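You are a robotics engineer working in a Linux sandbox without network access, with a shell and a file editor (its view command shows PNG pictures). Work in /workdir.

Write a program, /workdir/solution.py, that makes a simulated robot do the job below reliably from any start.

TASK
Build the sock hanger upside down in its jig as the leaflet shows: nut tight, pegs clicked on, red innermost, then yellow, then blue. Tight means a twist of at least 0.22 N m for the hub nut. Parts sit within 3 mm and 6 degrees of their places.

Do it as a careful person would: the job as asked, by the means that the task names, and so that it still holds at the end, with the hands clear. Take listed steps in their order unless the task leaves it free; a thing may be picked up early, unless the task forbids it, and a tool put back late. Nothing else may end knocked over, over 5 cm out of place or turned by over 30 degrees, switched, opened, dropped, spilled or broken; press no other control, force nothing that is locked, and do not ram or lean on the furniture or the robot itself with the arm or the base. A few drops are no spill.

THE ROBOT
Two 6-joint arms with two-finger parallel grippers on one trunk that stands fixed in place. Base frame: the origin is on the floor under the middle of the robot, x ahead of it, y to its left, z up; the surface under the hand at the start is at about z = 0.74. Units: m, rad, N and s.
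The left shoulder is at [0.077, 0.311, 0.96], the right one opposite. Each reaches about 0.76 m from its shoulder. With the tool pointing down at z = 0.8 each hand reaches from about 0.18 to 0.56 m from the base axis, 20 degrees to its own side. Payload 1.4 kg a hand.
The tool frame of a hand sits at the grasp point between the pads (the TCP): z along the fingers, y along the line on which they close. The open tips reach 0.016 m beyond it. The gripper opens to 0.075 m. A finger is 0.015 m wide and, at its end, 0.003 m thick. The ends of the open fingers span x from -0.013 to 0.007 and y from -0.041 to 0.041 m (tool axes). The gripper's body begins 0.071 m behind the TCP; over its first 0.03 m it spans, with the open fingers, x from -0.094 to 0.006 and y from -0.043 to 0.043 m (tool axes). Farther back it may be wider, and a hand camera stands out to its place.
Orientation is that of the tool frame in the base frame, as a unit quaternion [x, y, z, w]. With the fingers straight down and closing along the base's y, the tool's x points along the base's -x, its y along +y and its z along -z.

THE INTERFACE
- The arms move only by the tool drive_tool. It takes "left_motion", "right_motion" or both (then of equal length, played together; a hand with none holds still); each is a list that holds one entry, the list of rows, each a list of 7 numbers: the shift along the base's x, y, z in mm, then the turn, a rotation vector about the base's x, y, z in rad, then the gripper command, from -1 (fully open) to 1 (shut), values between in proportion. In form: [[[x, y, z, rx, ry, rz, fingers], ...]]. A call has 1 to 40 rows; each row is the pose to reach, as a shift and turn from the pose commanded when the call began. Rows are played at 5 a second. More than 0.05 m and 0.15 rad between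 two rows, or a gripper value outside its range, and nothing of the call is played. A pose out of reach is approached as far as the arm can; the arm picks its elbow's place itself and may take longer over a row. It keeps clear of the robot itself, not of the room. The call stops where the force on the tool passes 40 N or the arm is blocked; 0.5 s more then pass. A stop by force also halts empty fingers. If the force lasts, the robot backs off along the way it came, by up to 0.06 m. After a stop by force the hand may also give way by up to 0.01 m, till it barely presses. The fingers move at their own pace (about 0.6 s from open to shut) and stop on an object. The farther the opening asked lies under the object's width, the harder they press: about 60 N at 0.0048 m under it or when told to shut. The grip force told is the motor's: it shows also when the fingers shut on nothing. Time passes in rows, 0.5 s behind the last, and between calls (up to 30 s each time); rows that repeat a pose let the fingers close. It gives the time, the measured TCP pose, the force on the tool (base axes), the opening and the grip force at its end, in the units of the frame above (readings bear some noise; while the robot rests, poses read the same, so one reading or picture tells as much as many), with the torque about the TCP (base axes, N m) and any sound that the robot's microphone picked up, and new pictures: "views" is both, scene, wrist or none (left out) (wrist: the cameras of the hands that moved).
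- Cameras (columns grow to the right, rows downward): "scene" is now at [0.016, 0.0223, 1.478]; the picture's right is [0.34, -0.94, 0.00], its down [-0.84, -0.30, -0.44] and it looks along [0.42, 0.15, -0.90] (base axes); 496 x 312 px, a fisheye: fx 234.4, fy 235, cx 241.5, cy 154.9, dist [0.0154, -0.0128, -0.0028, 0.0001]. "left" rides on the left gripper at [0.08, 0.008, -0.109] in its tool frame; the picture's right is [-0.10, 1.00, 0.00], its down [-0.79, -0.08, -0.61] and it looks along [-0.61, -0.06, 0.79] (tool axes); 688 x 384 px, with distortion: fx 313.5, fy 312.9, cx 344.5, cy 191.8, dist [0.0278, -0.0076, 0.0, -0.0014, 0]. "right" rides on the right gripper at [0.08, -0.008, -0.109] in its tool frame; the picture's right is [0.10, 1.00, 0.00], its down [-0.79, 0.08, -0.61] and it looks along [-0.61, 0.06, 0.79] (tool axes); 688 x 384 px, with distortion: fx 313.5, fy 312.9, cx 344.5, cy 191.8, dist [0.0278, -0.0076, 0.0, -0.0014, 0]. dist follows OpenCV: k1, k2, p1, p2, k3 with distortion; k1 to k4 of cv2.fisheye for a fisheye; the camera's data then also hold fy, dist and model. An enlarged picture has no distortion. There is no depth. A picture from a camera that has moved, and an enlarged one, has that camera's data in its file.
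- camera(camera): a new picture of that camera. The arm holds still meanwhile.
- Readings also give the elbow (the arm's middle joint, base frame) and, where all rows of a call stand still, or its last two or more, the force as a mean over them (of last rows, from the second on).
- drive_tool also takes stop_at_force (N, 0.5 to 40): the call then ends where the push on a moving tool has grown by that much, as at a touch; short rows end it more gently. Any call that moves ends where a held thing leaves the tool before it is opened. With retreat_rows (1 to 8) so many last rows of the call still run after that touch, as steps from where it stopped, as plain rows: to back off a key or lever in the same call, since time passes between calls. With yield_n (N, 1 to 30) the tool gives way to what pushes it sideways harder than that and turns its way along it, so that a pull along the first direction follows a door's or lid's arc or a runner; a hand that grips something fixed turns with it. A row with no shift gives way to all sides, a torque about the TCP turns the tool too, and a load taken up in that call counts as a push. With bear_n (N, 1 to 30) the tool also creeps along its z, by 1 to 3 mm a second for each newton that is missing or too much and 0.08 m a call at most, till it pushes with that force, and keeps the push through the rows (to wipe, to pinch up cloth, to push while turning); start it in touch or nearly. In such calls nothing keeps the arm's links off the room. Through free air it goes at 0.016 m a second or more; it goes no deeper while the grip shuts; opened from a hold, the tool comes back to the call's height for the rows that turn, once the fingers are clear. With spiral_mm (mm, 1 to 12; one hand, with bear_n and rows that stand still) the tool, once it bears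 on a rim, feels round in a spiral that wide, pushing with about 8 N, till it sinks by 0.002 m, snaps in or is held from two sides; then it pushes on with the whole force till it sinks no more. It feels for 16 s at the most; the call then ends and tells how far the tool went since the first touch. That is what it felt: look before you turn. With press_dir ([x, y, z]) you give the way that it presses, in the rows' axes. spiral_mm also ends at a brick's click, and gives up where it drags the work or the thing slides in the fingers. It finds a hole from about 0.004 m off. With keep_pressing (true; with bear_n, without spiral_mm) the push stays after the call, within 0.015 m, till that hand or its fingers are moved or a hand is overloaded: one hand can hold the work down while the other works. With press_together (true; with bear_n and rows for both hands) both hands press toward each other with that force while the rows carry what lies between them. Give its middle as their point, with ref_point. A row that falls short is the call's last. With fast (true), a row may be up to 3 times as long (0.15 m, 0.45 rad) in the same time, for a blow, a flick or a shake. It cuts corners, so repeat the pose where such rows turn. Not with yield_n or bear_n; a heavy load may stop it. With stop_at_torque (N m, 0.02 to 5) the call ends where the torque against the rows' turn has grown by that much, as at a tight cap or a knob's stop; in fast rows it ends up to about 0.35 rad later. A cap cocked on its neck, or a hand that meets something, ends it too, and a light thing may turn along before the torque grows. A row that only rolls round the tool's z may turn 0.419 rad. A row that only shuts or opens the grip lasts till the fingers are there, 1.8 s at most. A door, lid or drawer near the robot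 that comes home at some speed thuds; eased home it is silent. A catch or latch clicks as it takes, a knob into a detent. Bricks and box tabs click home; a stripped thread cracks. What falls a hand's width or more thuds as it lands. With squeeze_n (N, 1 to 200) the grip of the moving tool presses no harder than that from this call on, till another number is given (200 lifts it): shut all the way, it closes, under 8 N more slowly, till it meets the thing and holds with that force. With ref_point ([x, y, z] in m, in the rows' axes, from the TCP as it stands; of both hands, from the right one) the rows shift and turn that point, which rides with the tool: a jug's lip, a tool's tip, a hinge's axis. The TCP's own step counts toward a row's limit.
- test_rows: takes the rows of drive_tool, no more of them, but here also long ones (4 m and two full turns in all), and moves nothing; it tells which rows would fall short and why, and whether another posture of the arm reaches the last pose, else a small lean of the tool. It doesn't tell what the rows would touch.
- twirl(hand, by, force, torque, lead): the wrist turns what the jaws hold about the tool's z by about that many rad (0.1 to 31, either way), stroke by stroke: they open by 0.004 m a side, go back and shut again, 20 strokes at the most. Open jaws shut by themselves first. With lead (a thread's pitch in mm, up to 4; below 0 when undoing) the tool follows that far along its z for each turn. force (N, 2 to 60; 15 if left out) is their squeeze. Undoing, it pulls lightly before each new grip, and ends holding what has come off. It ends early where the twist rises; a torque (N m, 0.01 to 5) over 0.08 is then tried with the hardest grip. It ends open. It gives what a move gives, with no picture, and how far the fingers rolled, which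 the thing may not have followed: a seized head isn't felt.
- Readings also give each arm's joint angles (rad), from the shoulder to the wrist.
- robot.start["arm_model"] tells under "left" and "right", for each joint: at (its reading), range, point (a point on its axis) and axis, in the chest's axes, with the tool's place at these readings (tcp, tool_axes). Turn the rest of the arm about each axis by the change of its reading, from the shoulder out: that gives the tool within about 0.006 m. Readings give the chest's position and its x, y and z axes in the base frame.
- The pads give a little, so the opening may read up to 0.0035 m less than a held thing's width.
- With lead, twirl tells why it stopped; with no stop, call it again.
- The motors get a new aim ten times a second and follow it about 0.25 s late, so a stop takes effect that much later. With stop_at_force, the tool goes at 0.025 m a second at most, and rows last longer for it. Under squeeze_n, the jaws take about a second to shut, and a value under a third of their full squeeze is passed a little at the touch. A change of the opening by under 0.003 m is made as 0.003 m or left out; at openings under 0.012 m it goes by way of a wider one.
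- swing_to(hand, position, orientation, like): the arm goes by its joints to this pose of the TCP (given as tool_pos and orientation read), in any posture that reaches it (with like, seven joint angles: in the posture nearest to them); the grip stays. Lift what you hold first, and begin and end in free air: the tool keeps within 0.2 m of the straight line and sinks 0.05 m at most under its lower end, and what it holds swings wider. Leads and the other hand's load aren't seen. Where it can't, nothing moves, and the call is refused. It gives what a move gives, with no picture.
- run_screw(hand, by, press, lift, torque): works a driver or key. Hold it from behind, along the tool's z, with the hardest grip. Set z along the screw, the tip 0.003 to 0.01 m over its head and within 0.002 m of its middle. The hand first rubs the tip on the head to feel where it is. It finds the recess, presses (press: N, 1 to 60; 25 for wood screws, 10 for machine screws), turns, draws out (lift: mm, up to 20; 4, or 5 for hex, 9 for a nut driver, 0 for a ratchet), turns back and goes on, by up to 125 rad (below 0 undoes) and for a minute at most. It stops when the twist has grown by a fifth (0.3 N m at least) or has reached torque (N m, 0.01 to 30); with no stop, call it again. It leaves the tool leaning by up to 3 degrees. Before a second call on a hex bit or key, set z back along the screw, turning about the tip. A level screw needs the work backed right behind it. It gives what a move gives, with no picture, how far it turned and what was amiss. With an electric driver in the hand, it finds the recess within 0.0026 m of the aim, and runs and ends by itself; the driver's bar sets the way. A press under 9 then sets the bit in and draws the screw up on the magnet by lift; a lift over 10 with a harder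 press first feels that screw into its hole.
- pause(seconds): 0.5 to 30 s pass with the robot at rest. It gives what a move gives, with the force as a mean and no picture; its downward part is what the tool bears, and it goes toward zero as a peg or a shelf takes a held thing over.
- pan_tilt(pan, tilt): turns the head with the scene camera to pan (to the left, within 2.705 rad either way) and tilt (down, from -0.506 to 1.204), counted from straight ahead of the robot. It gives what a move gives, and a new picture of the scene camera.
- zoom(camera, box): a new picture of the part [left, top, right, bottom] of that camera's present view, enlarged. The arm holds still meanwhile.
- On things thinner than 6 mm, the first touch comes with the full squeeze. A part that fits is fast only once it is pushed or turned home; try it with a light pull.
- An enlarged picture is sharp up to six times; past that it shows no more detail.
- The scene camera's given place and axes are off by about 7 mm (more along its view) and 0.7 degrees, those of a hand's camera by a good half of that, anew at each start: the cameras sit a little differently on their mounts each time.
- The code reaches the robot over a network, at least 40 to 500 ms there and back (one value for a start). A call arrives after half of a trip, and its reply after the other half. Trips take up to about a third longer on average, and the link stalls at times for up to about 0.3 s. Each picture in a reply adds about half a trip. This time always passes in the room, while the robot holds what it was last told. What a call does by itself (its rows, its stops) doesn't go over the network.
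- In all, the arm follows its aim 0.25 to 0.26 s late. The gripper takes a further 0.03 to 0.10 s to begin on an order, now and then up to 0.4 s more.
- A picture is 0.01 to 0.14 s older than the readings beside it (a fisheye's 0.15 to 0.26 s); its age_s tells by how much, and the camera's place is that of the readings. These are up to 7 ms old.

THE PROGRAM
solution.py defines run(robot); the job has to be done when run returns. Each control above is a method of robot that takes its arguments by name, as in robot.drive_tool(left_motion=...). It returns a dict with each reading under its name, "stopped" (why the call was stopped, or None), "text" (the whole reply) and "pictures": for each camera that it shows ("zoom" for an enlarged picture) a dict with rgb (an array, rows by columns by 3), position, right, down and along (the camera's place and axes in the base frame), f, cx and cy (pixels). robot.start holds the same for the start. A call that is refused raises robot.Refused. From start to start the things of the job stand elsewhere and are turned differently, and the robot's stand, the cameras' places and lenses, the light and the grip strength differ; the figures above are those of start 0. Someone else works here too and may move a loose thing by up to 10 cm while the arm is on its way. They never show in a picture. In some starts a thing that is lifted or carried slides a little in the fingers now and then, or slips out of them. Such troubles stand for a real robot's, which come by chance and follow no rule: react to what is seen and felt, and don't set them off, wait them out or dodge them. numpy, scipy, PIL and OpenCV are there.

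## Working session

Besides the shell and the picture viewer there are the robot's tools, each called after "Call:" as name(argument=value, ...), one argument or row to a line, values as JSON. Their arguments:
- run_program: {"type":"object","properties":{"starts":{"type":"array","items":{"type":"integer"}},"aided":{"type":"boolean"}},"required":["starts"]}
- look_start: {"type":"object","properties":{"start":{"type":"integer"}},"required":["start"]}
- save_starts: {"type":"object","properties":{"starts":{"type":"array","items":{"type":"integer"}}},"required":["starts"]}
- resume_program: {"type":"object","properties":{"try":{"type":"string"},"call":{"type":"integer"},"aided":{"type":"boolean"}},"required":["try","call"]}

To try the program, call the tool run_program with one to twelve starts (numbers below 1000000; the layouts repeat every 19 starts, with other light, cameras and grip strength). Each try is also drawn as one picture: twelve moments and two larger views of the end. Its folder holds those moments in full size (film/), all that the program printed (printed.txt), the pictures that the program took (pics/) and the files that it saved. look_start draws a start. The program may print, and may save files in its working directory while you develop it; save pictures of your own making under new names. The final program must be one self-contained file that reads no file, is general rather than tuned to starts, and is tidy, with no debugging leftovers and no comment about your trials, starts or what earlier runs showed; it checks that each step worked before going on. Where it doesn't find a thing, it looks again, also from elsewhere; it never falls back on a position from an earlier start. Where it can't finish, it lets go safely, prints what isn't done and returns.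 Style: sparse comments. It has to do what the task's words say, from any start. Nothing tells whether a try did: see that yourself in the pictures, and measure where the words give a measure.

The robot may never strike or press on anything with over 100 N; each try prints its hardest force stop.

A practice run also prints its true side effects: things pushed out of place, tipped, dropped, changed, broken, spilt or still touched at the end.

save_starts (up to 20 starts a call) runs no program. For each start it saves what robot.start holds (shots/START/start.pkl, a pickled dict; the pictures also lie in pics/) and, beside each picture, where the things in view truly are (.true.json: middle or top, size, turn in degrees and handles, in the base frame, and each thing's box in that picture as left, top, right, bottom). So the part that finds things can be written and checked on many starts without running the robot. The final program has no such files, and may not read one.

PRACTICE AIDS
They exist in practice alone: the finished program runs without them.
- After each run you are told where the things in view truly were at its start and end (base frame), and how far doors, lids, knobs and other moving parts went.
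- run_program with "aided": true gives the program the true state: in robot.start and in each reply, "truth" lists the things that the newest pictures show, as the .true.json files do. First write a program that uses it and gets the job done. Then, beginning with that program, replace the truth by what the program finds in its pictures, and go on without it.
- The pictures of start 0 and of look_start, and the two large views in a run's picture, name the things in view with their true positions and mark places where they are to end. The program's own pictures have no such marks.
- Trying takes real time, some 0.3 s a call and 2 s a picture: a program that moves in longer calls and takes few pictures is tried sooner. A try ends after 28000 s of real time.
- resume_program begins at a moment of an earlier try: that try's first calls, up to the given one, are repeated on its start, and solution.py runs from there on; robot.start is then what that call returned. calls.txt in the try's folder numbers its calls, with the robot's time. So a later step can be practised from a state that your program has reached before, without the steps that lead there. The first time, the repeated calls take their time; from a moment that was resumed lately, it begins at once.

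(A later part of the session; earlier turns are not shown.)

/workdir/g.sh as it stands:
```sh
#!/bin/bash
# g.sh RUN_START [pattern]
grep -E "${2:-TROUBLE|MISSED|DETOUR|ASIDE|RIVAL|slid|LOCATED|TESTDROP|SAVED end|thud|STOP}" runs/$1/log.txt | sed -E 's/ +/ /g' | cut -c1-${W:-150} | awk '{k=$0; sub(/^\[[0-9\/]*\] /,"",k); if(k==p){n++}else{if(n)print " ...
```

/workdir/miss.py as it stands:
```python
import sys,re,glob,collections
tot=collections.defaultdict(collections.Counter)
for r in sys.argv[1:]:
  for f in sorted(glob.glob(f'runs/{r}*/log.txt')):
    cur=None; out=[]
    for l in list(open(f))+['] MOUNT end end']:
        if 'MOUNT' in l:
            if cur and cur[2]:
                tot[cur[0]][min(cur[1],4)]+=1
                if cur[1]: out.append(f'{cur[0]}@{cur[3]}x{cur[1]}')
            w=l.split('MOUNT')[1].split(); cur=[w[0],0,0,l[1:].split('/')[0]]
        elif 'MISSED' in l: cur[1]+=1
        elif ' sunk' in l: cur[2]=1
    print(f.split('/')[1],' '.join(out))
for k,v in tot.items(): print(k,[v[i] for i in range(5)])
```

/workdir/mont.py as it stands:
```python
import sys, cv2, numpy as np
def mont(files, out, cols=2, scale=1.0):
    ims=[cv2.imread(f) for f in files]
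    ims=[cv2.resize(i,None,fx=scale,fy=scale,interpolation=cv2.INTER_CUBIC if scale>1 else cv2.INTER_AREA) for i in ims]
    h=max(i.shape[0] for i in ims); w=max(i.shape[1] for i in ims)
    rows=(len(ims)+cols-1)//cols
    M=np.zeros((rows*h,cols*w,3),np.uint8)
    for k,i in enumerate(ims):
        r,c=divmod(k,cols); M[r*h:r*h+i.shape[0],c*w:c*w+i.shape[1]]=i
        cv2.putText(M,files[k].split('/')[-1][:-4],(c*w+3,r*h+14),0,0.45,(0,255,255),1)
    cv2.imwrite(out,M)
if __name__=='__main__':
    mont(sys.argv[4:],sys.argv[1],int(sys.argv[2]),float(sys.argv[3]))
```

Call:
run_program(
  starts=[75,78,83,84,85,86,87,88,89,91,92,94],
)

```text
start 75: the program ran to its end; ended at 2000 s after 901 calls; force stops 0; side effects: none; picture: runs/036_start75/film.png
truly, at the start (base frame, m): hanger hook middle [0.308, 0.202, 0.751], turned 18.0 degrees; hanger hub middle [0.488, -0.259, 0.747], turned 122.0 degrees; hanger arm middle [0.296, 0.299, 0.75], turned -178.0 degrees; hanger arm middle [0.54, 0.29, 0.75], turned -3.0 degrees; hanger arm middle [0.332, -0.368, 0.75], turned 159.0 degrees; hub nut middle [0.495, -0.394, 0.75], turned 145.0 degrees; hanger peg middle [0.499, 0.201, 0.791], turned -39.0 degrees; hanger peg middle [0.388, -0.24, 0.791], turned -14.0 degrees; hanger peg middle [0.355, -0.187, 0.791], turned -14.0 degrees; hanger peg middle [0.444, 0.133, 0.791], turned -39.0 degrees; hanger peg middle [0.333, -0.272, 0.791], turned -14.0 degrees; hanger peg middle [0.437, 0.196, 0.791], turned -39.0 degrees; hanger peg middle [0.377, -0.283, 0.791], turned -14.0 degrees; hanger peg middle [0.409, 0.162, 0.791], turned -39.0 degrees; hanger peg middle [0.398, -0.198, 0.791], turned -14.0 degrees; hanger peg middle [0.344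, -0.23, 0.791], turned -14.0 degrees
truly, at the end (base frame, m): hanger hook middle [0.385, -0.065, 0.803], turned 126.0 degrees; hanger hub middle [0.385, -0.065, 0.83], turned -54.0 degrees; hanger arm middle [0.33, 0.005, 0.837], turned 129.0 degrees; hanger arm middle [0.457, -0.011, 0.837], turned 38.0 degrees; hanger arm middle [0.441, -0.137, 0.837], turned -51.0 degrees; hanger arm middle [0.315, -0.121, 0.837], turned -141.0 degrees; hub nut middle [0.385, -0.065, 0.849], turned -11.0 degrees; hanger peg middle [0.441, -0.023, 0.876], turned -142.0 degrees; hanger peg middle [0.457, -0.156, 0.876], turned -51.0 degrees; hanger peg middle [0.485, -0.191, 0.876], turned -52.0 degrees; hanger peg middle [0.343, -0.011, 0.876], turned 129.0 degrees; hanger peg middle [0.296, -0.137, 0.876], turned -141.0 degrees; hanger peg middle [0.512, 0.032, 0.876], turned -141.0 degrees; hanger peg middle [0.428, -0.121, 0.876], turned -52.0 degrees; hanger peg middle [0.476, 0.004, 0.876], turned -142.0 degrees; hanger peg middle [0.261, -0.165, 0.876], turned -141.0 degrees
The sock hanger is built.

start 78: the program ran to its end; ended at 2902 s after 1546 calls; force stops 0; side effects: none; picture: runs/036_start78/film.png
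truly, at the start (base frame, m): hanger hook middle [0.21, 0.095, 0.751], turned -6.0 degrees; hanger hub middle [0.269, -0.081, 0.747], turned -6.0 degrees; hanger arm middle [0.452, 0.271, 0.75], turned -1.0 degrees; hanger arm middle [0.214, -0.301, 0.75], turned -80.0 degrees; hanger arm middle [0.307, 0.376, 0.75], turned -164.0 degrees; hanger arm middle [0.416, -0.609, 0.75], turned 97.0 degrees; hub nut middle [0.364, -0.234, 0.75], turned 120.0 degrees; hanger peg middle [0.442, 0.122, 0.791], turned -32.0 degrees; hanger peg middle [0.502, -0.303, 0.791], turned 3.0 degrees; hanger peg middle [0.455, -0.261, 0.791], turned 3.0 degrees; hanger peg middle [0.396, 0.047, 0.791], turned -32.0 degrees; hanger peg middle [0.46, -0.349, 0.791], turned 3.0 degrees; hanger peg middle [0.381, 0.109, 0.791], turned -32.0 degrees; hanger peg middle [0.505, -0.347, 0.791], turned 3.0 degrees; hanger peg middle [0.358, 0.071, 0.791], turned -32.0 degrees; hanger peg middle [0.5, -0.259, 0.791], turned 3.0 degrees
truly, at the end (base frame, m): hanger hook middle [0.375, -0.066, 0.803], turned 136.0 degrees; hanger hub middle [0.375, -0.067, 0.83], turned -36.0 degrees; hanger arm middle [0.425, 0.008, 0.837], turned 57.0 degrees; hanger arm middle [0.45, -0.117, 0.837], turned -33.0 degrees; hanger arm middle [0.301, -0.016, 0.837], turned 146.0 degrees; hanger arm middle [0.326, -0.142, 0.837], turned -123.0 degrees; hub nut middle [0.375, -0.067, 0.849], turned -163.0 degrees; hanger peg middle [0.442, 0.122, 0.791], turned -32.0 degrees; hanger peg middle [0.502, -0.303, 0.791], turned 3.0 degrees; hanger peg middle [0.454, -0.261, 0.791], turned 3.0 degrees; hanger peg middle [0.258, 0.167, 0.777], turned -124.0 degrees; hanger peg middle [0.459, -0.349, 0.791],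 turned 3.0 degrees; hanger peg middle [0.381, 0.109, 0.791], turned -32.0 degrees; hanger peg middle [0.537, -0.313, 0.75], turned -95.0 degrees; hanger peg middle [0.357, 0.071, 0.791], turned -32.0 degrees; hanger peg middle [0.499, -0.259, 0.791], turned 3.0 degrees
Stopped because debug time cap. Not fitted: 4 x red peg, 4 x yellow peg, 4 x blue peg.

start 83: the program ran to its end; ended at 1361 s after 612 calls; force stops 0; side effects: none; picture: runs/036_start83/film.png
truly, at the start (base frame, m): hanger hook middle [0.274, 0.083, 0.751], turned 33.0 degrees; hanger hub middle [0.26, -0.266, 0.747], turned -18.0 degrees; hanger arm middle [0.352, 0.279, 0.75], turned 166.0 degrees; hanger arm middle [0.487, -0.6, 0.75], turned -130.0 degrees; hanger arm middle [0.329, 0.352, 0.75], turned -165.0 degrees; hanger arm middle [0.506, -0.457, 0.75], turned -28.0 degrees; hub nut middle [0.284, -0.497, 0.75], turned 13.0 degrees; hanger peg middle [0.444, 0.175, 0.791], turned 13.0 degrees; hanger peg middle [0.5, -0.325, 0.791], turned -22.0 degrees; hanger peg middle [0.475, -0.267, 0.791], turned -22.0 degrees; hanger peg middle [0.464, 0.089, 0.791], turned 13.0 degrees; hanger peg middle [0.442, -0.349, 0.791], turned -22.0 degrees; hanger peg middle [0.41, 0.122, 0.791], turned 13.0 degrees; hanger peg middle [0.483, -0.366, 0.791], turned -22.0 degrees; hanger peg middle [0.42, 0.079, 0.791], turned 13.0 degrees; hanger peg middle [0.517, -0.284, 0.791], turned -22.0 degrees
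truly, at the end (base frame, m): hanger hook middle [0.404, -0.089, 0.803], turned 137.0 degrees; hanger hub middle [0.404, -0.089, 0.83], turned 136.0 degrees; hanger arm middle [0.338, -0.03, 0.837], turned 139.0 degrees; hanger arm middle [0.471, -0.148, 0.837], turned -41.0 degrees; hanger arm middle [0.345, -0.157, 0.837], turned -131.0 degrees; hanger arm middle [0.464, -0.022, 0.837], turned 49.0 degrees; hub nut middle [0.404, -0.089, 0.849], turned 166.0 degrees; hanger peg middle [0.358, -0.142, 0.876], turned 49.0 degrees; hanger peg middle [0.491, -0.165, 0.876], turned -41.0 degrees; hanger peg middle [0.525, -0.194, 0.876], turned -41.0 degrees; hanger peg middle [0.451, -0.037, 0.876], turned 50.0 degrees; hanger peg middle [0.328, -0.176, 0.876], turned -131.0 degrees; hanger peg middle [0.509, 0.031, 0.876], turned 49.0 degrees; hanger peg middle [0.352, -0.043, 0.876], turned -41.0 degrees; hanger peg middle [0.318, -0.014, 0.876], turned -40.0 degrees; hanger peg middle [0.299, -0.21, 0.876], turned -131.0 degrees
The sock hanger is built.

start 84: the program ran to its end; ended at 1562 s after 740 calls; force stops 1, the hardest at 45 N; side effects: none; picture: runs/036_start84/film.png
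truly, at the start (base frame, m): hanger hook middle [0.325, 0.286, 0.751], turned 6.0 degrees; hanger hub middle [0.359, -0.351, 0.747], turned 110.0 degrees; hanger arm middle [0.477, 0.187, 0.75], turned -4.0 degrees; hanger arm middle [0.602, -0.262, 0.75], turned -80.0 degrees; hanger arm middle [0.46, 0.509, 0.75], turned 126.0 degrees; hanger arm middle [0.336, -0.217, 0.75], turned 76.0 degrees; hub nut middle [0.503, -0.047, 0.75], turned 127.0 degrees; hanger peg middle [0.451, 0.357, 0.791], turned 24.0 degrees; hanger peg middle [0.532, -0.211, 0.791], turned 2.0 degrees; hanger peg middle [0.485, -0.169, 0.791], turned 2.0 degrees; hanger peg middle [0.489, -0.257, 0.791], turned 2.0 degrees; hanger peg middle [0.428, 0.299, 0.791], turned 24.0 degrees; hanger peg middle [0.533, -0.255, 0.791], turned 2.0 degrees; hanger peg middle [0.446, 0.259, 0.791], turned 24.0 degrees; hanger peg middle [0.53, -0.167, 0.791], turned 2.0 degrees; hanger peg middle [0.487, -0.213, 0.791], turned 2.0 degrees
truly, at the end (base frame, m): hanger hub middle [0.474, 0.043, 0.83], turned 48.0 degrees; hanger arm middle [0.543, -0.015, 0.837], turned -40.0 degrees; hanger arm middle [0.533, 0.111, 0.837], turned 50.0 degrees; hanger arm middle [0.405, 0.101, 0.837], turned 141.0 degrees; hanger arm middle [0.417, -0.026, 0.837], turned -129.0 degrees; hub nut middle [0.474, 0.043, 0.849], turned 144.0 degrees; hanger peg middle [0.42, 0.089, 0.876], turned -39.0 degrees; hanger peg middle [0.562, -0.031, 0.876], turned -40.0 degrees; hanger peg middle [0.597, -0.06, 0.876], turned -40.0 degrees; hanger peg middle [0.52, 0.096, 0.876], turned 51.0 degrees; hanger peg middle [0.401, -0.045, 0.876], turned 51.0 degrees; hanger peg middle [0.578, 0.166, 0.877], turned 50.0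 degrees; hanger peg middle [0.429, -0.011, 0.876], turned 51.0 degrees; hanger peg middle [0.386, 0.117, 0.876], turned 141.0 degrees; hanger peg middle [0.372, -0.08, 0.876], turned 51.0 degrees; hanger peg middle [0.528, -0.002, 0.876], turned -40.0 degrees
The sock hanger is built.

start 85: the program ran to its end; ended at 1440 s after 667 calls; force stops 1, the hardest at 40 N; side effects: none; picture: runs/036_start85/film.png
truly, at the start (base frame, m): hanger hook middle [0.327, 0.173, 0.751], turned -30.0 degrees; hanger hub middle [0.305, -0.076, 0.747], turned 145.0 degrees; hanger arm middle [0.299, 0.4, 0.75], turned -85.0 degrees; hanger arm middle [0.37, -0.533, 0.75], turned 103.0 degrees; hanger arm middle [0.373, 0.484, 0.75], turned -95.0 degrees; hanger arm middle [0.332, -0.286, 0.75], turned 86.0 degrees; hub nut middle [0.656, -0.26, 0.75], turned -18.0 degrees; hanger peg middle [0.504, 0.325, 0.791], turned -13.0 degrees; hanger peg middle [0.488, -0.162, 0.791], turned 12.0 degrees; hanger peg middle [0.435, -0.128, 0.791], turned 12.0 degrees; hanger peg middle [0.484, 0.239, 0.791], turned -13.0 degrees; hanger peg middle [0.453, -0.214, 0.791], turned 12.0 degrees; hanger peg middle [0.45, 0.292, 0.791], turned -13.0 degrees; hanger peg middle [0.497, -0.205, 0.791], turned 12.0 degrees; hanger peg middle [0.44, 0.249, 0.791], turned -13.0 degrees; hanger peg middle [0.479, -0.119, 0.791], turned 12.0 degrees
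truly, at the end (base frame, m): hanger hub middle [0.475, 0.007, 0.83], turned -47.0 degrees; hanger arm middle [0.54, 0.07, 0.837], turned 44.0 degrees; hanger arm middle [0.41, -0.054, 0.837], turned -136.0 degrees; hanger arm middle [0.414, 0.072, 0.837], turned 134.0 degrees; hanger arm middle [0.537, -0.057, 0.837], turned -46.0 degrees; hub nut middle [0.476, 0.008, 0.849], turned 78.0 degrees; hanger peg middle [0.526, 0.056, 0.876], turned -136.0 degrees; hanger peg middle [0.555, -0.076, 0.876], turned -47.0 degrees; hanger peg middle [0.359, -0.103, 0.876], turned -136.0 degrees; hanger peg middle [0.425, -0.04, 0.876], turned -136.0 degrees; hanger peg middle [0.392, -0.072, 0.876], turned -136.0 degrees; hanger peg middle [0.365, 0.123, 0.876], turned 134.0 degrees; hanger peg middle [0.427, 0.058, 0.876], turned 134.0 degrees; hanger peg middle [0.396, 0.091, 0.876], turned -47.0 degrees; hanger peg middle [0.586, -0.108, 0.876], turned -47.0 degrees; hanger peg middle [0.524, -0.043, 0.876], turned -46.0 degrees
The sock hanger is built.

start 86: the program ran to its end; ended at 1316 s after 599 calls; force stops 0; side effects: none; picture: runs/036_start86/film.png
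truly, at the start (base frame, m): hanger hook middle [0.313, 0.23, 0.751], turned -9.0 degrees; hanger hub middle [0.286, -0.154, 0.747], turned 71.0 degrees; hanger arm middle [0.295, 0.461, 0.75], turned -109.0 degrees; hanger arm middle [0.481, -0.406, 0.75], turned -28.0 degrees; hanger arm middle [0.472, 0.456, 0.75], turned 52.0 degrees; hanger arm middle [0.199, -0.488, 0.75], turned -86.0 degrees; hub nut middle [0.299, -0.251, 0.75], turned -23.0 degrees; hanger peg middle [0.437, 0.28, 0.791], turned 13.0 degrees; hanger peg middle [0.43, -0.255, 0.791], turned -10.0 degrees; hanger peg middle [0.394, -0.204, 0.791], turned -10.0 degrees; hanger peg middle [0.457, 0.194, 0.791], turned 13.0 degrees; hanger peg middle [0.378, -0.29, 0.791], turned -10.0 degrees; hanger peg middle [0.403, 0.226, 0.791], turned 13.0 degrees; hanger peg middle [0.423, -0.298, 0.791], turned -10.0 degrees; hanger peg middle [0.414, 0.184, 0.791], turned 13.0 degrees; hanger peg middle [0.438, -0.211, 0.791], turned -10.0 degrees
truly, at the end (base frame, m): hanger hook middle [0.356, -0.021, 0.803], turned -53.0 degrees; hanger hub middle [0.356, -0.021, 0.83], turned -144.0 degrees; hanger arm middle [0.301, 0.049, 0.837], turned 129.0 degrees; hanger arm middle [0.428, 0.034, 0.837], turned 38.0 degrees; hanger arm middle [0.287, -0.077, 0.837], turned -141.0 degrees; hanger arm middle [0.412, -0.091, 0.837], turned -51.0 degrees; hub nut middle [0.356, -0.021, 0.849], turned 15.0 degrees; hanger peg middle [0.412, 0.022, 0.876], turned 39.0 degrees; hanger peg middle [0.285, 0.069, 0.876], turned -51.0 degrees; hanger peg middle [0.456, -0.145, 0.876], turned -51.0 degrees; hanger peg middle [0.302, -0.064, 0.876], turned 39.0 degrees; hanger peg middle [0.428, -0.11, 0.876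], turned -51.0 degrees; hanger peg middle [0.483, 0.078, 0.876], turned 39.0 degrees; hanger peg middle [0.399, -0.076, 0.876], turned -51.0 degrees; hanger peg middle [0.267, -0.093, 0.876], turned 39.0 degrees; hanger peg middle [0.232, -0.121, 0.876], turned 40.0 degrees
The sock hanger is built.

start 87: the program ran to its end; ended at 1292 s after 648 calls; force stops 0; side effects: none; picture: runs/036_start87/film.png
truly, at the start (base frame, m): hanger hook middle [0.272, 0.231, 0.751], turned -15.0 degrees; hanger hub middle [0.268, -0.206, 0.747], turned 33.0 degrees; hanger arm middle [0.381, 0.5, 0.75], turned -154.0 degrees; hanger arm middle [0.499, -0.308, 0.75], turned 71.0 degrees; hanger arm middle [0.472, 0.264, 0.75], turned 163.0 degrees; hanger arm middle [0.558, -0.466, 0.75], turned 71.0 degrees; hub nut middle [0.277, 0.006, 0.75], turned 48.0 degrees; hanger peg middle [0.466, 0.152, 0.791], turned -43.0 degrees; hanger peg middle [0.398, -0.31, 0.791], turned -20.0 degrees; hanger peg middle [0.37, -0.254, 0.791], turned -20.0 degrees; hanger peg middle [0.406, 0.088, 0.791], turned -43.0 degrees; hanger peg middle [0.341, -0.337, 0.791], turned -20.0 degrees; hanger peg middle [0.403, 0.151, 0.791], turned -43.0 degrees; hanger peg middle [0.383, -0.352, 0.791], turned -20.0 degrees; hanger peg middle [0.373, 0.118, 0.791], turned -43.0 degrees; hanger peg middle [0.413, -0.269, 0.791], turned -20.0 degrees
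truly, at the end (base frame, m): hanger hook middle [0.408, -0.022, 0.803], turned 128.0 degrees; hanger hub middle [0.408, -0.022, 0.83], turned -51.0 degrees; hanger arm middle [0.476, 0.036, 0.837], turned 40.0 degrees; hanger arm middle [0.466, -0.09, 0.837], turned -49.0 degrees; hanger arm middle [0.349, 0.047, 0.837], turned 131.0 degrees; hanger arm middle [0.339, -0.08, 0.837], turned -140.0 degrees; hub nut middle [0.408, -0.022, 0.849], turned 148.0 degrees; hanger peg middle [0.461, 0.023, 0.876], turned -139.0 degrees; hanger peg middle [0.482, -0.109, 0.876], turned -50.0 degrees; hanger peg middle [0.511, -0.144, 0.876], turned -49.0 degrees; hanger peg middle [0.362, 0.032, 0.876], turned 131.0 degrees; hanger peg middle [0.32, -0.096, 0.876], turned 40.0 degrees; hanger peg middle [0.303, 0.1, 0.876], turned 131.0 degrees; hanger peg middle [0.354, -0.067, 0.876], turned 40.0 degrees; hanger peg middle [0.495, 0.052, 0.876], turned -139.0 degrees; hanger peg middle [0.285, -0.125, 0.876], turned 40.0 degrees
The sock hanger is built.

start 88: the program ran to its end; ended at 1544 s after 632 calls; force stops 0; side effects: none; picture: runs/036_start88/film.png
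truly, at the start (base frame, m): hanger hook middle [0.221, 0.147, 0.751], turned -3.0 degrees; hanger hub middle [0.477, -0.189, 0.747], turned 50.0 degrees; hanger arm middle [0.303, 0.384, 0.75], turned -32.0 degrees; hanger arm middle [0.466, -0.405, 0.75], turned -1.0 degrees; hanger arm middle [0.543, 0.182, 0.75], turned -92.0 degrees; hanger arm middle [0.493, -0.496, 0.75], turned -173.0 degrees; hub nut middle [0.369, -0.159, 0.75], turned 94.0 degrees; hanger peg middle [0.395, 0.254, 0.791], turned -11.0 degrees; hanger peg middle [0.385, -0.3, 0.791], turned 8.0 degrees; hanger peg middle [0.334, -0.263, 0.791], turned 8.0 degrees; hanger peg middle [0.378, 0.167, 0.791], turned -11.0 degrees; hanger peg middle [0.346, -0.35, 0.791], turned 8.0 degrees; hanger peg middle [0.342, 0.219, 0.791], turned -11.0 degrees; hanger peg middle [0.391, -0.344, 0.791], turned 8.0 degrees; hanger peg middle [0.334, 0.176, 0.791], turned -11.0 degrees; hanger peg middle [0.379, -0.257, 0.791], turned 8.0 degrees
truly, at the end (base frame, m): hanger hook middle [0.386, -0.014, 0.803], turned 137.0 degrees; hanger hub middle [0.386, -0.015, 0.83], turned -134.0 degrees; hanger arm middle [0.447, 0.052, 0.837], turned 48.0 degrees; hanger arm middle [0.32, 0.046, 0.837], turned 138.0 degrees; hanger arm middle [0.452, -0.076, 0.837], turned -42.0 degrees; hanger arm middle [0.325, -0.08, 0.837], turned -133.0 degrees; hub nut middle [0.386, -0.014, 0.849], turned -168.0 degrees; hanger peg middle [0.433, 0.037, 0.876], turned -132.0 degrees; hanger peg middle [0.47, -0.092, 0.876], turned 138.0 degrees; hanger peg middle [0.277, -0.131, 0.876], turned -133.0 degrees; hanger peg middle [0.335, 0.033, 0.876], turned 138.0 degrees; hanger peg middle [0.308, -0.098, 0.876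], turned -133.0 degrees; hanger peg middle [0.494, 0.104, 0.876], turned 49.0 degrees; hanger peg middle [0.437, -0.062, 0.876], turned 137.0 degrees; hanger peg middle [0.463, 0.071, 0.876], turned 48.0 degrees; hanger peg middle [0.503, -0.123, 0.876], turned 138.0 degrees
The sock hanger is built.

start 89: the program ran to its end; ended at 1427 s after 614 calls; force stops 0; side effects: none; picture: runs/036_start89/film.png
truly, at the start (base frame, m): hanger hook middle [0.329, 0.06, 0.751], turned -4.0 degrees; hanger hub middle [0.323, -0.387, 0.747], turned -173.0 degrees; hanger arm middle [0.493, 0.255, 0.75], turned -19.0 degrees; hanger arm middle [0.214, -0.291, 0.75], turned -130.0 degrees; hanger arm middle [0.316, 0.278, 0.75], turned -141.0 degrees; hanger arm middle [0.358, -0.494, 0.75], turned -14.0 degrees; hanger peg middle [0.478, 0.174, 0.791], turned -2.0 degrees; hanger peg middle [0.374, -0.259, 0.791], turned -27.0 degrees; hanger peg middle [0.354, -0.2, 0.791], turned -27.0 degrees; hanger peg middle [0.474, 0.086, 0.791], turned -2.0 degrees; hanger peg middle [0.314, -0.278, 0.791], turned -27.0 degrees; hanger peg middle [0.431, 0.132, 0.791], turned -2.0 degrees; hanger peg middle [0.355, -0.299, 0.791], turned -27.0 degrees; hanger peg middle [0.429, 0.088, 0.791], turned -2.0 degrees; hanger peg middle [0.394, -0.22, 0.791], turned -27.0 degrees; hanger peg middle [0.334, -0.239, 0.791], turned -27.0 degrees
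truly, at the end (base frame, m): hanger hook middle [0.378, -0.094, 0.803], turned -53.0 degrees; hanger hub middle [0.378, -0.094, 0.83], turned -143.0 degrees; hanger arm middle [0.433, -0.163, 0.837], turned -51.0 degrees; hanger arm middle [0.308, -0.15, 0.837], turned -140.0 degrees; hanger arm middle [0.321, -0.024, 0.837], turned 130.0 degrees; hanger arm middle [0.448, -0.038, 0.837], turned 39.0 degrees; hub nut middle [0.378, -0.094, 0.849], turned 35.0 degrees; hanger peg middle [0.334, -0.039, 0.876], turned 130.0 degrees; hanger peg middle [0.449, -0.183, 0.876], turned -51.0 degrees; hanger peg middle [0.253, -0.195, 0.876], turned -140.0 degrees; hanger peg middle [0.433, -0.05, 0.876], turned 39.0 degrees; hanger peg middle [0.288, -0.166, 0.876], turned -141.0 degrees; hanger peg middle [0.503, 0.006, 0.876], turned 39.0 degrees; hanger peg middle [0.421, -0.148, 0.876], turned -51.0 degrees; hanger peg middle [0.305, -0.004, 0.876], turned -51.0 degrees; hanger peg middle [0.478, -0.217, 0.876], turned -52.0 degrees
The sock hanger is built.

start 91: the program ran to its end; ended at 1719 s after 810 calls; force stops 0; side effects: none; picture: runs/036_start91/film.png
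truly, at the start (base frame, m): hanger hook middle [0.42, 0.104, 0.751], turned 21.0 degrees; hanger hub middle [0.547, -0.227, 0.747], turned 79.0 degrees; hanger arm middle [0.495, 0.244, 0.75], turned 5.0 degrees; hanger arm middle [0.468, -0.485, 0.75], turned -179.0 degrees; hanger arm middle [0.454, 0.383, 0.75], turned -6.0 degrees; hanger arm middle [0.335, -0.498, 0.75], turned 104.0 degrees; hub nut middle [0.371, -0.324, 0.75], turned 75.0 degrees; hanger peg middle [0.631, 0.173, 0.791], turned -10.0 degrees; hanger peg middle [0.539, -0.367, 0.791], turned 3.0 degrees; hanger peg middle [0.492, -0.325, 0.791], turned 3.0 degrees; hanger peg middle [0.616, 0.086, 0.791], turned -10.0 degrees; hanger peg middle [0.497, -0.413, 0.791], turned 3.0 degrees; hanger peg middle [0.58, 0.137, 0.791], turned -10.0 degrees; hanger peg middle [0.542, -0.411, 0.791], turned 3.0 degrees; hanger peg middle [0.572, 0.094, 0.791], turned -10.0 degrees; hanger peg middle [0.537, -0.323, 0.791], turned 3.0 degrees
truly, at the end (base frame, m): hanger hub middle [0.509, -0.112, 0.83], turned 43.0 degrees; hanger arm middle [0.573, -0.175, 0.837], turned -44.0 degrees; hanger arm middle [0.446, -0.176, 0.837], turned -134.0 degrees; hanger arm middle [0.572, -0.048, 0.837], turned 46.0 degrees; hanger arm middle [0.445, -0.049, 0.837], turned 136.0 degrees; hub nut middle [0.509, -0.112, 0.849], turned 167.0 degrees; hanger peg middle [0.46, -0.063, 0.876], turned -44.0 degrees; hanger peg middle [0.591, -0.193, 0.876], turned 135.0 degrees; hanger peg middle [0.623, -0.224, 0.876], turned -45.0 degrees; hanger peg middle [0.559, -0.161, 0.876], turned -44.0 degrees; hanger peg middle [0.428, -0.194, 0.876], turned 46.0 degrees; hanger peg middle [0.395, -0.001, 0.876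], turned -43.0 degrees; hanger peg middle [0.559, -0.063, 0.876], turned 46.0 degrees; hanger peg middle [0.59, -0.03, 0.876], turned 45.0 degrees; hanger peg middle [0.397, -0.226, 0.876], turned 46.0 degrees; hanger peg middle [0.46, -0.161, 0.876], turned 46.0 degrees
The sock hanger is built.

start 92: the program ran to its end; ended at 1333 s after 603 calls; force stops 0; side effects: none; picture: runs/036_start92/film.png
truly, at the start (base frame, m): hanger hook middle [0.262, 0.139, 0.751], turned -41.0 degrees; hanger hub middle [0.253, -0.094, 0.747], turned 6.0 degrees; hanger arm middle [0.519, 0.13, 0.75], turned -69.0 degrees; hanger arm middle [0.236, -0.49, 0.75], turned -119.0 degrees; hanger arm middle [0.416, 0.295, 0.75], turned 138.0 degrees; hanger arm middle [0.382, -0.508, 0.75], turned -140.0 degrees; hub nut middle [0.23, -0.339, 0.75], turned 98.0 degrees; hanger peg middle [0.424, 0.195, 0.791], turned 3.0 degrees; hanger peg middle [0.384, -0.286, 0.791], turned 14.0 degrees; hanger peg middle [0.329, -0.254, 0.791], turned 14.0 degrees; hanger peg middle [0.428, 0.107, 0.791], turned 3.0 degrees; hanger peg middle [0.35, -0.34, 0.791], turned 14.0 degrees; hanger peg middle [0.381, 0.149, 0.791], turned 3.0 degrees; hanger peg middle [0.394, -0.329, 0.791], turned 14.0 degrees; hanger peg middle [0.383, 0.105, 0.791], turned 3.0 degrees; hanger peg middle [0.373, -0.244, 0.791], turned 14.0 degrees
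truly, at the end (base frame, m): hanger hook middle [0.383, -0.091, 0.803], turned 129.0 degrees; hanger hub middle [0.383, -0.09, 0.83], turned -52.0 degrees; hanger arm middle [0.441, -0.158, 0.837], turned -49.0 degrees; hanger arm middle [0.451, -0.032, 0.837], turned 41.0 degrees; hanger arm middle [0.325, -0.022, 0.837], turned 131.0 degrees; hanger arm middle [0.314, -0.149, 0.837], turned -139.0 degrees; hub nut middle [0.383, -0.091, 0.849], turned -75.0 degrees; hanger peg middle [0.437, -0.045, 0.876], turned 41.0 degrees; hanger peg middle [0.457, -0.177, 0.876], turned 132.0 degrees; hanger peg middle [0.487, -0.211, 0.876], turned -49.0 degrees; hanger peg middle [0.329, -0.136, 0.876], turned 41.0 degrees; hanger peg middle [0.295, -0.165, 0.876], turned 41.0 degrees; hanger peg middle [0.504, 0.014, 0.876], turned 41.0 degrees; hanger peg middle [0.338, -0.037, 0.876], turned 131.0 degrees; hanger peg middle [0.309, -0.003, 0.876], turned 131.0 degrees; hanger peg middle [0.261, -0.195, 0.876], turned -139.0 degrees
The sock hanger is built.

start 94: the program ran to its end; ended at 1420 s after 653 calls; force stops 0; side effects: none; picture: runs/036_start94/film.png
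truly, at the start (base frame, m): hanger hook middle [0.308, 0.202, 0.751], turned 18.0 degrees; hanger hub middle [0.488, -0.259, 0.747], turned 122.0 degrees; hanger arm middle [0.296, 0.299, 0.75], turned -178.0 degrees; hanger arm middle [0.54, 0.29, 0.75], turned -3.0 degrees; hanger arm middle [0.332, -0.368, 0.75], turned 159.0 degrees; hub nut middle [0.495, -0.394, 0.75], turned 145.0 degrees; hanger peg middle [0.499, 0.201, 0.791], turned -39.0 degrees; hanger peg middle [0.388, -0.24, 0.791], turned -14.0 degrees; hanger peg middle [0.355, -0.187, 0.791], turned -14.0 degrees; hanger peg middle [0.444, 0.133, 0.791], turned -39.0 degrees; hanger peg middle [0.333, -0.272, 0.791], turned -14.0 degrees; hanger peg middle [0.437, 0.196, 0.791], turned -39.0 degrees; hanger peg middle [0.377, -0.283, 0.791], turned -14.0 degrees; hanger peg middle [0.409, 0.162, 0.791], turned -39.0 degrees; hanger peg middle [0.398, -0.198, 0.791], turned -14.0 degrees; hanger peg middle [0.344, -0.23, 0.791], turned -14.0 degrees
truly, at the end (base frame, m): hanger hook middle [0.387, -0.068, 0.803], turned -53.0 degrees; hanger hub middle [0.387, -0.067, 0.83], turned -144.0 degrees; hanger arm middle [0.331, 0.003, 0.837], turned 129.0 degrees; hanger arm middle [0.457, -0.012, 0.837], turned 39.0 degrees; hanger arm middle [0.442, -0.137, 0.837], turned -51.0 degrees; hanger arm middle [0.315, -0.122, 0.837], turned -141.0 degrees; hub nut middle [0.387, -0.067, 0.849], turned -1.0 degrees; hanger peg middle [0.442, -0.024, 0.876], turned -141.0 degrees; hanger peg middle [0.457, -0.157, 0.876], turned -51.0 degrees; hanger peg middle [0.261, -0.166, 0.876], turned 38.0 degrees; hanger peg middle [0.343, -0.012, 0.876], turned 129.0 degrees; hanger peg middle [0.296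, -0.138, 0.876], turned -142.0 degrees; hanger peg middle [0.512, 0.032, 0.876], turned -141.0 degrees; hanger peg middle [0.429, -0.122, 0.876], turned -51.0 degrees; hanger peg middle [0.477, 0.004, 0.876], turned -141.0 degrees; hanger peg middle [0.486, -0.192, 0.876], turned -52.0 degrees
The sock hanger is built.
```

```bash
cd /workdir; python3 mont.py v/a.jpg 4 0.6 runs/036_start*/end.jpg; W=130 ./g.sh 036_start78 "TROUBLE|MISSED|DETOUR|ASIDE|RIVAL|LOCATED|SAVED end|thud|STOP|MOUNT|PLACED|nut z" | head -70; python3 miss.py 036
```

```text
[36/8] MOUNT hook left from [210.37 116.18] to [375.77 -58.96] costs 2.8 1.2 at [ 2.5 -4.33 29.66] tilt 30
[63/17] PLACED hook [ 1.28 -0.23 2.2 0.12 0. -0.03] 0.8 203 
[63/17] MOUNT hub right from [270.75 -75.42] to [375.16 -57.89] costs 2.1 0.1 at [-2.88 4.98 19.96] tilt 30
[91/26] PLACED hub [-0.45 1.43 -0.26 0.09 0.08 -0.15] 0.82 798 
[91/26] MOUNT arm right from [ 422.69 -602.56] to [ 311.1 -122.9] costs 0.2 0.1 at [-34.64 0. 20.56] tilt 15
[118/34] PLACED arm [ 1.73 -0.47 1.44 -0.88 -0.51 -0.08] 0.72 390 
[118/34] MOUNT arm left from [450.62 279.15] to [438.5 4.09] costs 0.1 0.4 at [-39.7 0. 20.89] tilt 8
[145/42] PLACED arm [-0.52 0.52 1.2 -0.79 0.28 0.26] 0.84 421 
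[145/42] MOUNT arm left from [305.22 383.59] to [311.1 4.99] costs 0.2 0.2 at [-36.3 0. 20.89] tilt 8
[172/50] PLACED arm [ 1.05 1. -0.41 0.07 0.44 0.12] 0.68 372 
[172/50] DETOUR arm right 3.8 [ 340.25 -536.9 740. ] lean 0.0 58 at [-18.76 3.4 30.52] way [-0.09 -0.24 -0.97] 3.0
[191/55] MOUNT arm right from [ 340.25 -536.9 ] to [ 438.1 -122. ] costs 0.1 0.2 at [-39.7 0. 20.89] tilt 8
[218/63] PLACED arm [-0.62 0.72 0.59 0.19 0.15 0.06] 0.82 415 
[218/63] MOUNT nut right from [ 367.1 -227.18] to [374.26 -58.46] costs 0.1 1.9 at [-0. 1.31 23.41] tilt 8
[240/70] STOP stopped in row 27 (right hand): the held thing left the tool; the commanded pose is now the measured one []
[246/72] nut z 7.63 
[266/74] nut z 5.98 
[286/76] nut z 4.11 
[306/78] nut z 2.31 
[320/78] STOP stopped in row 37 (right hand): the torque grew by the amount asked; the commanded pose is now the measured one []
[326/80] nut z 0.53 
[343/82] PLACED nut [-0.37 0.17 1.08 0.18 0.1 -1.42] 0.71 444 
[343/82] MOUNT red peg right from [ 508.19 -338.46] to [ 424.01 -107.1 ] costs 0.5 0.2 at [-0. 2.07 62.73] tilt 15
[352/84] STOP stopped in row 5 (right hand): the held thing left the tool; the commanded pose is now the measured one []
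[353/84] TROUBLE Lost the red peg slipped out of the fingers
[368/88] LOCATED red peg 0.96 [ 541.44 -305.69 750.31] up [ 0.99 0.01 -0.13] rest True [0.96 0.96 0.95 0.95 0.95 0.95 0.95 0.95]
[368/88] MOUNT red peg right from [396.04 54.46] to [ 424.18 -107.29] costs 0.5 0.1 at [-0. 3.06 62.39] tilt 23
[396/95] MISSED
   x11
[513/121] TROUBLE Trouble the red peg would not go on
[513/121] ASIDE red peg 0.650620508341174 [[ 0. 0. 1. ]
[536/127] LOCATED red peg 1.09 [ 332.19 -338.19 776.73] up [-0. 0. 1.] rest True [1.09 1.09 1.09 1.09 1.09 1.09 1.09 1.09]
[544/131] LOCATED red peg 0.97 [ 542.03 -305.08 749.44] up [-0.99 -0.01 -0.13] rest True [0.97 0.97 0.97 0.97 0.97 0.96 0.96 0.96]
[544/131] MOUNT red peg right from [ 461.4 -298.87] to [ 425.9 -108.99] costs 0.4 0.2 at [-0. 1.04 62.93] tilt 8
[564/136] MISSED
   x11
[668/160] TROUBLE Trouble the red peg would not go on
[668/160] ASIDE red peg 0.8075217632124161 [[ 0. 0. 1. ]
[691/166] LOCATED red peg 0.91 [ 541.6 -305.36 749.19] up [-0.99 0. -0.13] rest True [0.91 0.91 0.91 0.91 0.9 0.87 0.87 0.59]
[691/166] MOUNT red peg right from [ 356.56 -445.5 ] to [325.87 -10.64] costs 0.1 0.4 at [-0. 0. 63.] tilt 0
[706/171] MISSED
   x11
[817/195] TROUBLE Trouble the red peg would not go on
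[817/195] ASIDE red peg 0.7334381219415433 [[ 0. 0. 1. ]
[840/201] LOCATED red peg 0.90 [ 315.91 -287.85 776.36] up [-0. -0. 1.] rest True [0.9 0.9 0.9 0.9 0.89 0.89 0.89 0.89]
[848/205] LOCATED red peg 0.91 [ 541.22 -305.62 749.57] up [-0.99 0.01 -0.13] rest True [0.91 0.91 0.91 0.91 0.91 0.91 0.91 0.9 ]
[848/205] MOUNT red peg right from [ 332.33 -338.17] to [424.24 -8.96] costs 0.2 0.5 at [ 0. -1.04 62.93] tilt 7
[866/210] MISSED
   x11
[1014/234] TROUBLE Trouble the red peg would not go on
[1014/234] ASIDE red peg 0.7474567241530417 [[0. 0. 1. ]
[1039/240] LOCATED red peg 0.82 [ 540.93 -305.75 750.24] up [-0.99 -0. -0.13] rest True [0.82 0.63 0.52 0.52 0.52 0.48 0.48 0.46]
[1039/240] MOUNT red peg right from [ 315.93 -287.73] to [ 325.75 -107.32] costs 0.3 0.2 at [ 0. -2.07 62.73] tilt 15
[1060/245] MISSED
   x11
[1159/269] TROUBLE Trouble the red peg would not go on
[1159/269] ASIDE red peg 0.5667700312169833 [[ 0. 0. 1. ]
[1182/275] LOCATED red peg 1.04 [ 296.31 -307.28 776.71] up [-0.01 0. 1. ] rest True [1.04 1.04 1.04 1.03 1.02 0.63 0.59 0.55]
[1190/279] LOCATED red peg 0.91 [ 541.37 -305.83 749.64] up [ 0.99 -0. -0.13] rest True [0.91 0.91 0.89 0.88 0.88 0.88 0.88 0.88]
[1190/279] MOUNT red peg right from [ 296.45 -306.83] to [ 324.7 -108.38] costs 0.4 0.2 at [ 0. -3.06 62.39] tilt 22
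[1203/284] MISSED
   x11
[1295/308] TROUBLE Trouble the red peg would not go on
[1295/308] ASIDE red peg 0.4575087005997087 [[ 0. 0. 1. ]
[1319/314] LOCATED red peg 0.83 [ 541.07 -305.89 750.04] up [-0.99 -0. -0.12] rest True [0.83 0.83 0.83 0.62 0.52 0.5 0.49 0.48]
[1319/314] MOUNT red peg right from [ 338.35 -270.89] to [ 324.68 -108.4 ] costs 0.5 0.2 at [-1.04 0. 63.93] tilt 8
[1339/319] MISSED
   x11
[1465/343] TROUBLE Trouble the red peg would not go on
[1465/343] ASIDE red peg 0.501613786736228 [[ 0. 0. 1. ]
036_start75 
036_start78 red@368x12 red@544x12 red@691x12 red@848x12 red@1039x12 red@1190x12 red@1319x12 red@1496x2
036_start83 blue@572x1
036_start84 
036_start85 arm@175x1
036_start86 
036_start87 yellow@437x3
036_start88 red@367x1
036_start89 
036_start91 
036_start92 
036_start94 
hook [12, 0, 0, 0, 0]
hub [12, 0, 0, 0, 0]
arm [47, 1, 0, 0, 0]
nut [12, 0, 0, 0, 0]
red [44, 1, 1, 0, 7]
yellow [43, 0, 0, 1, 0]
blue [43, 1, 0, 0, 0]
```

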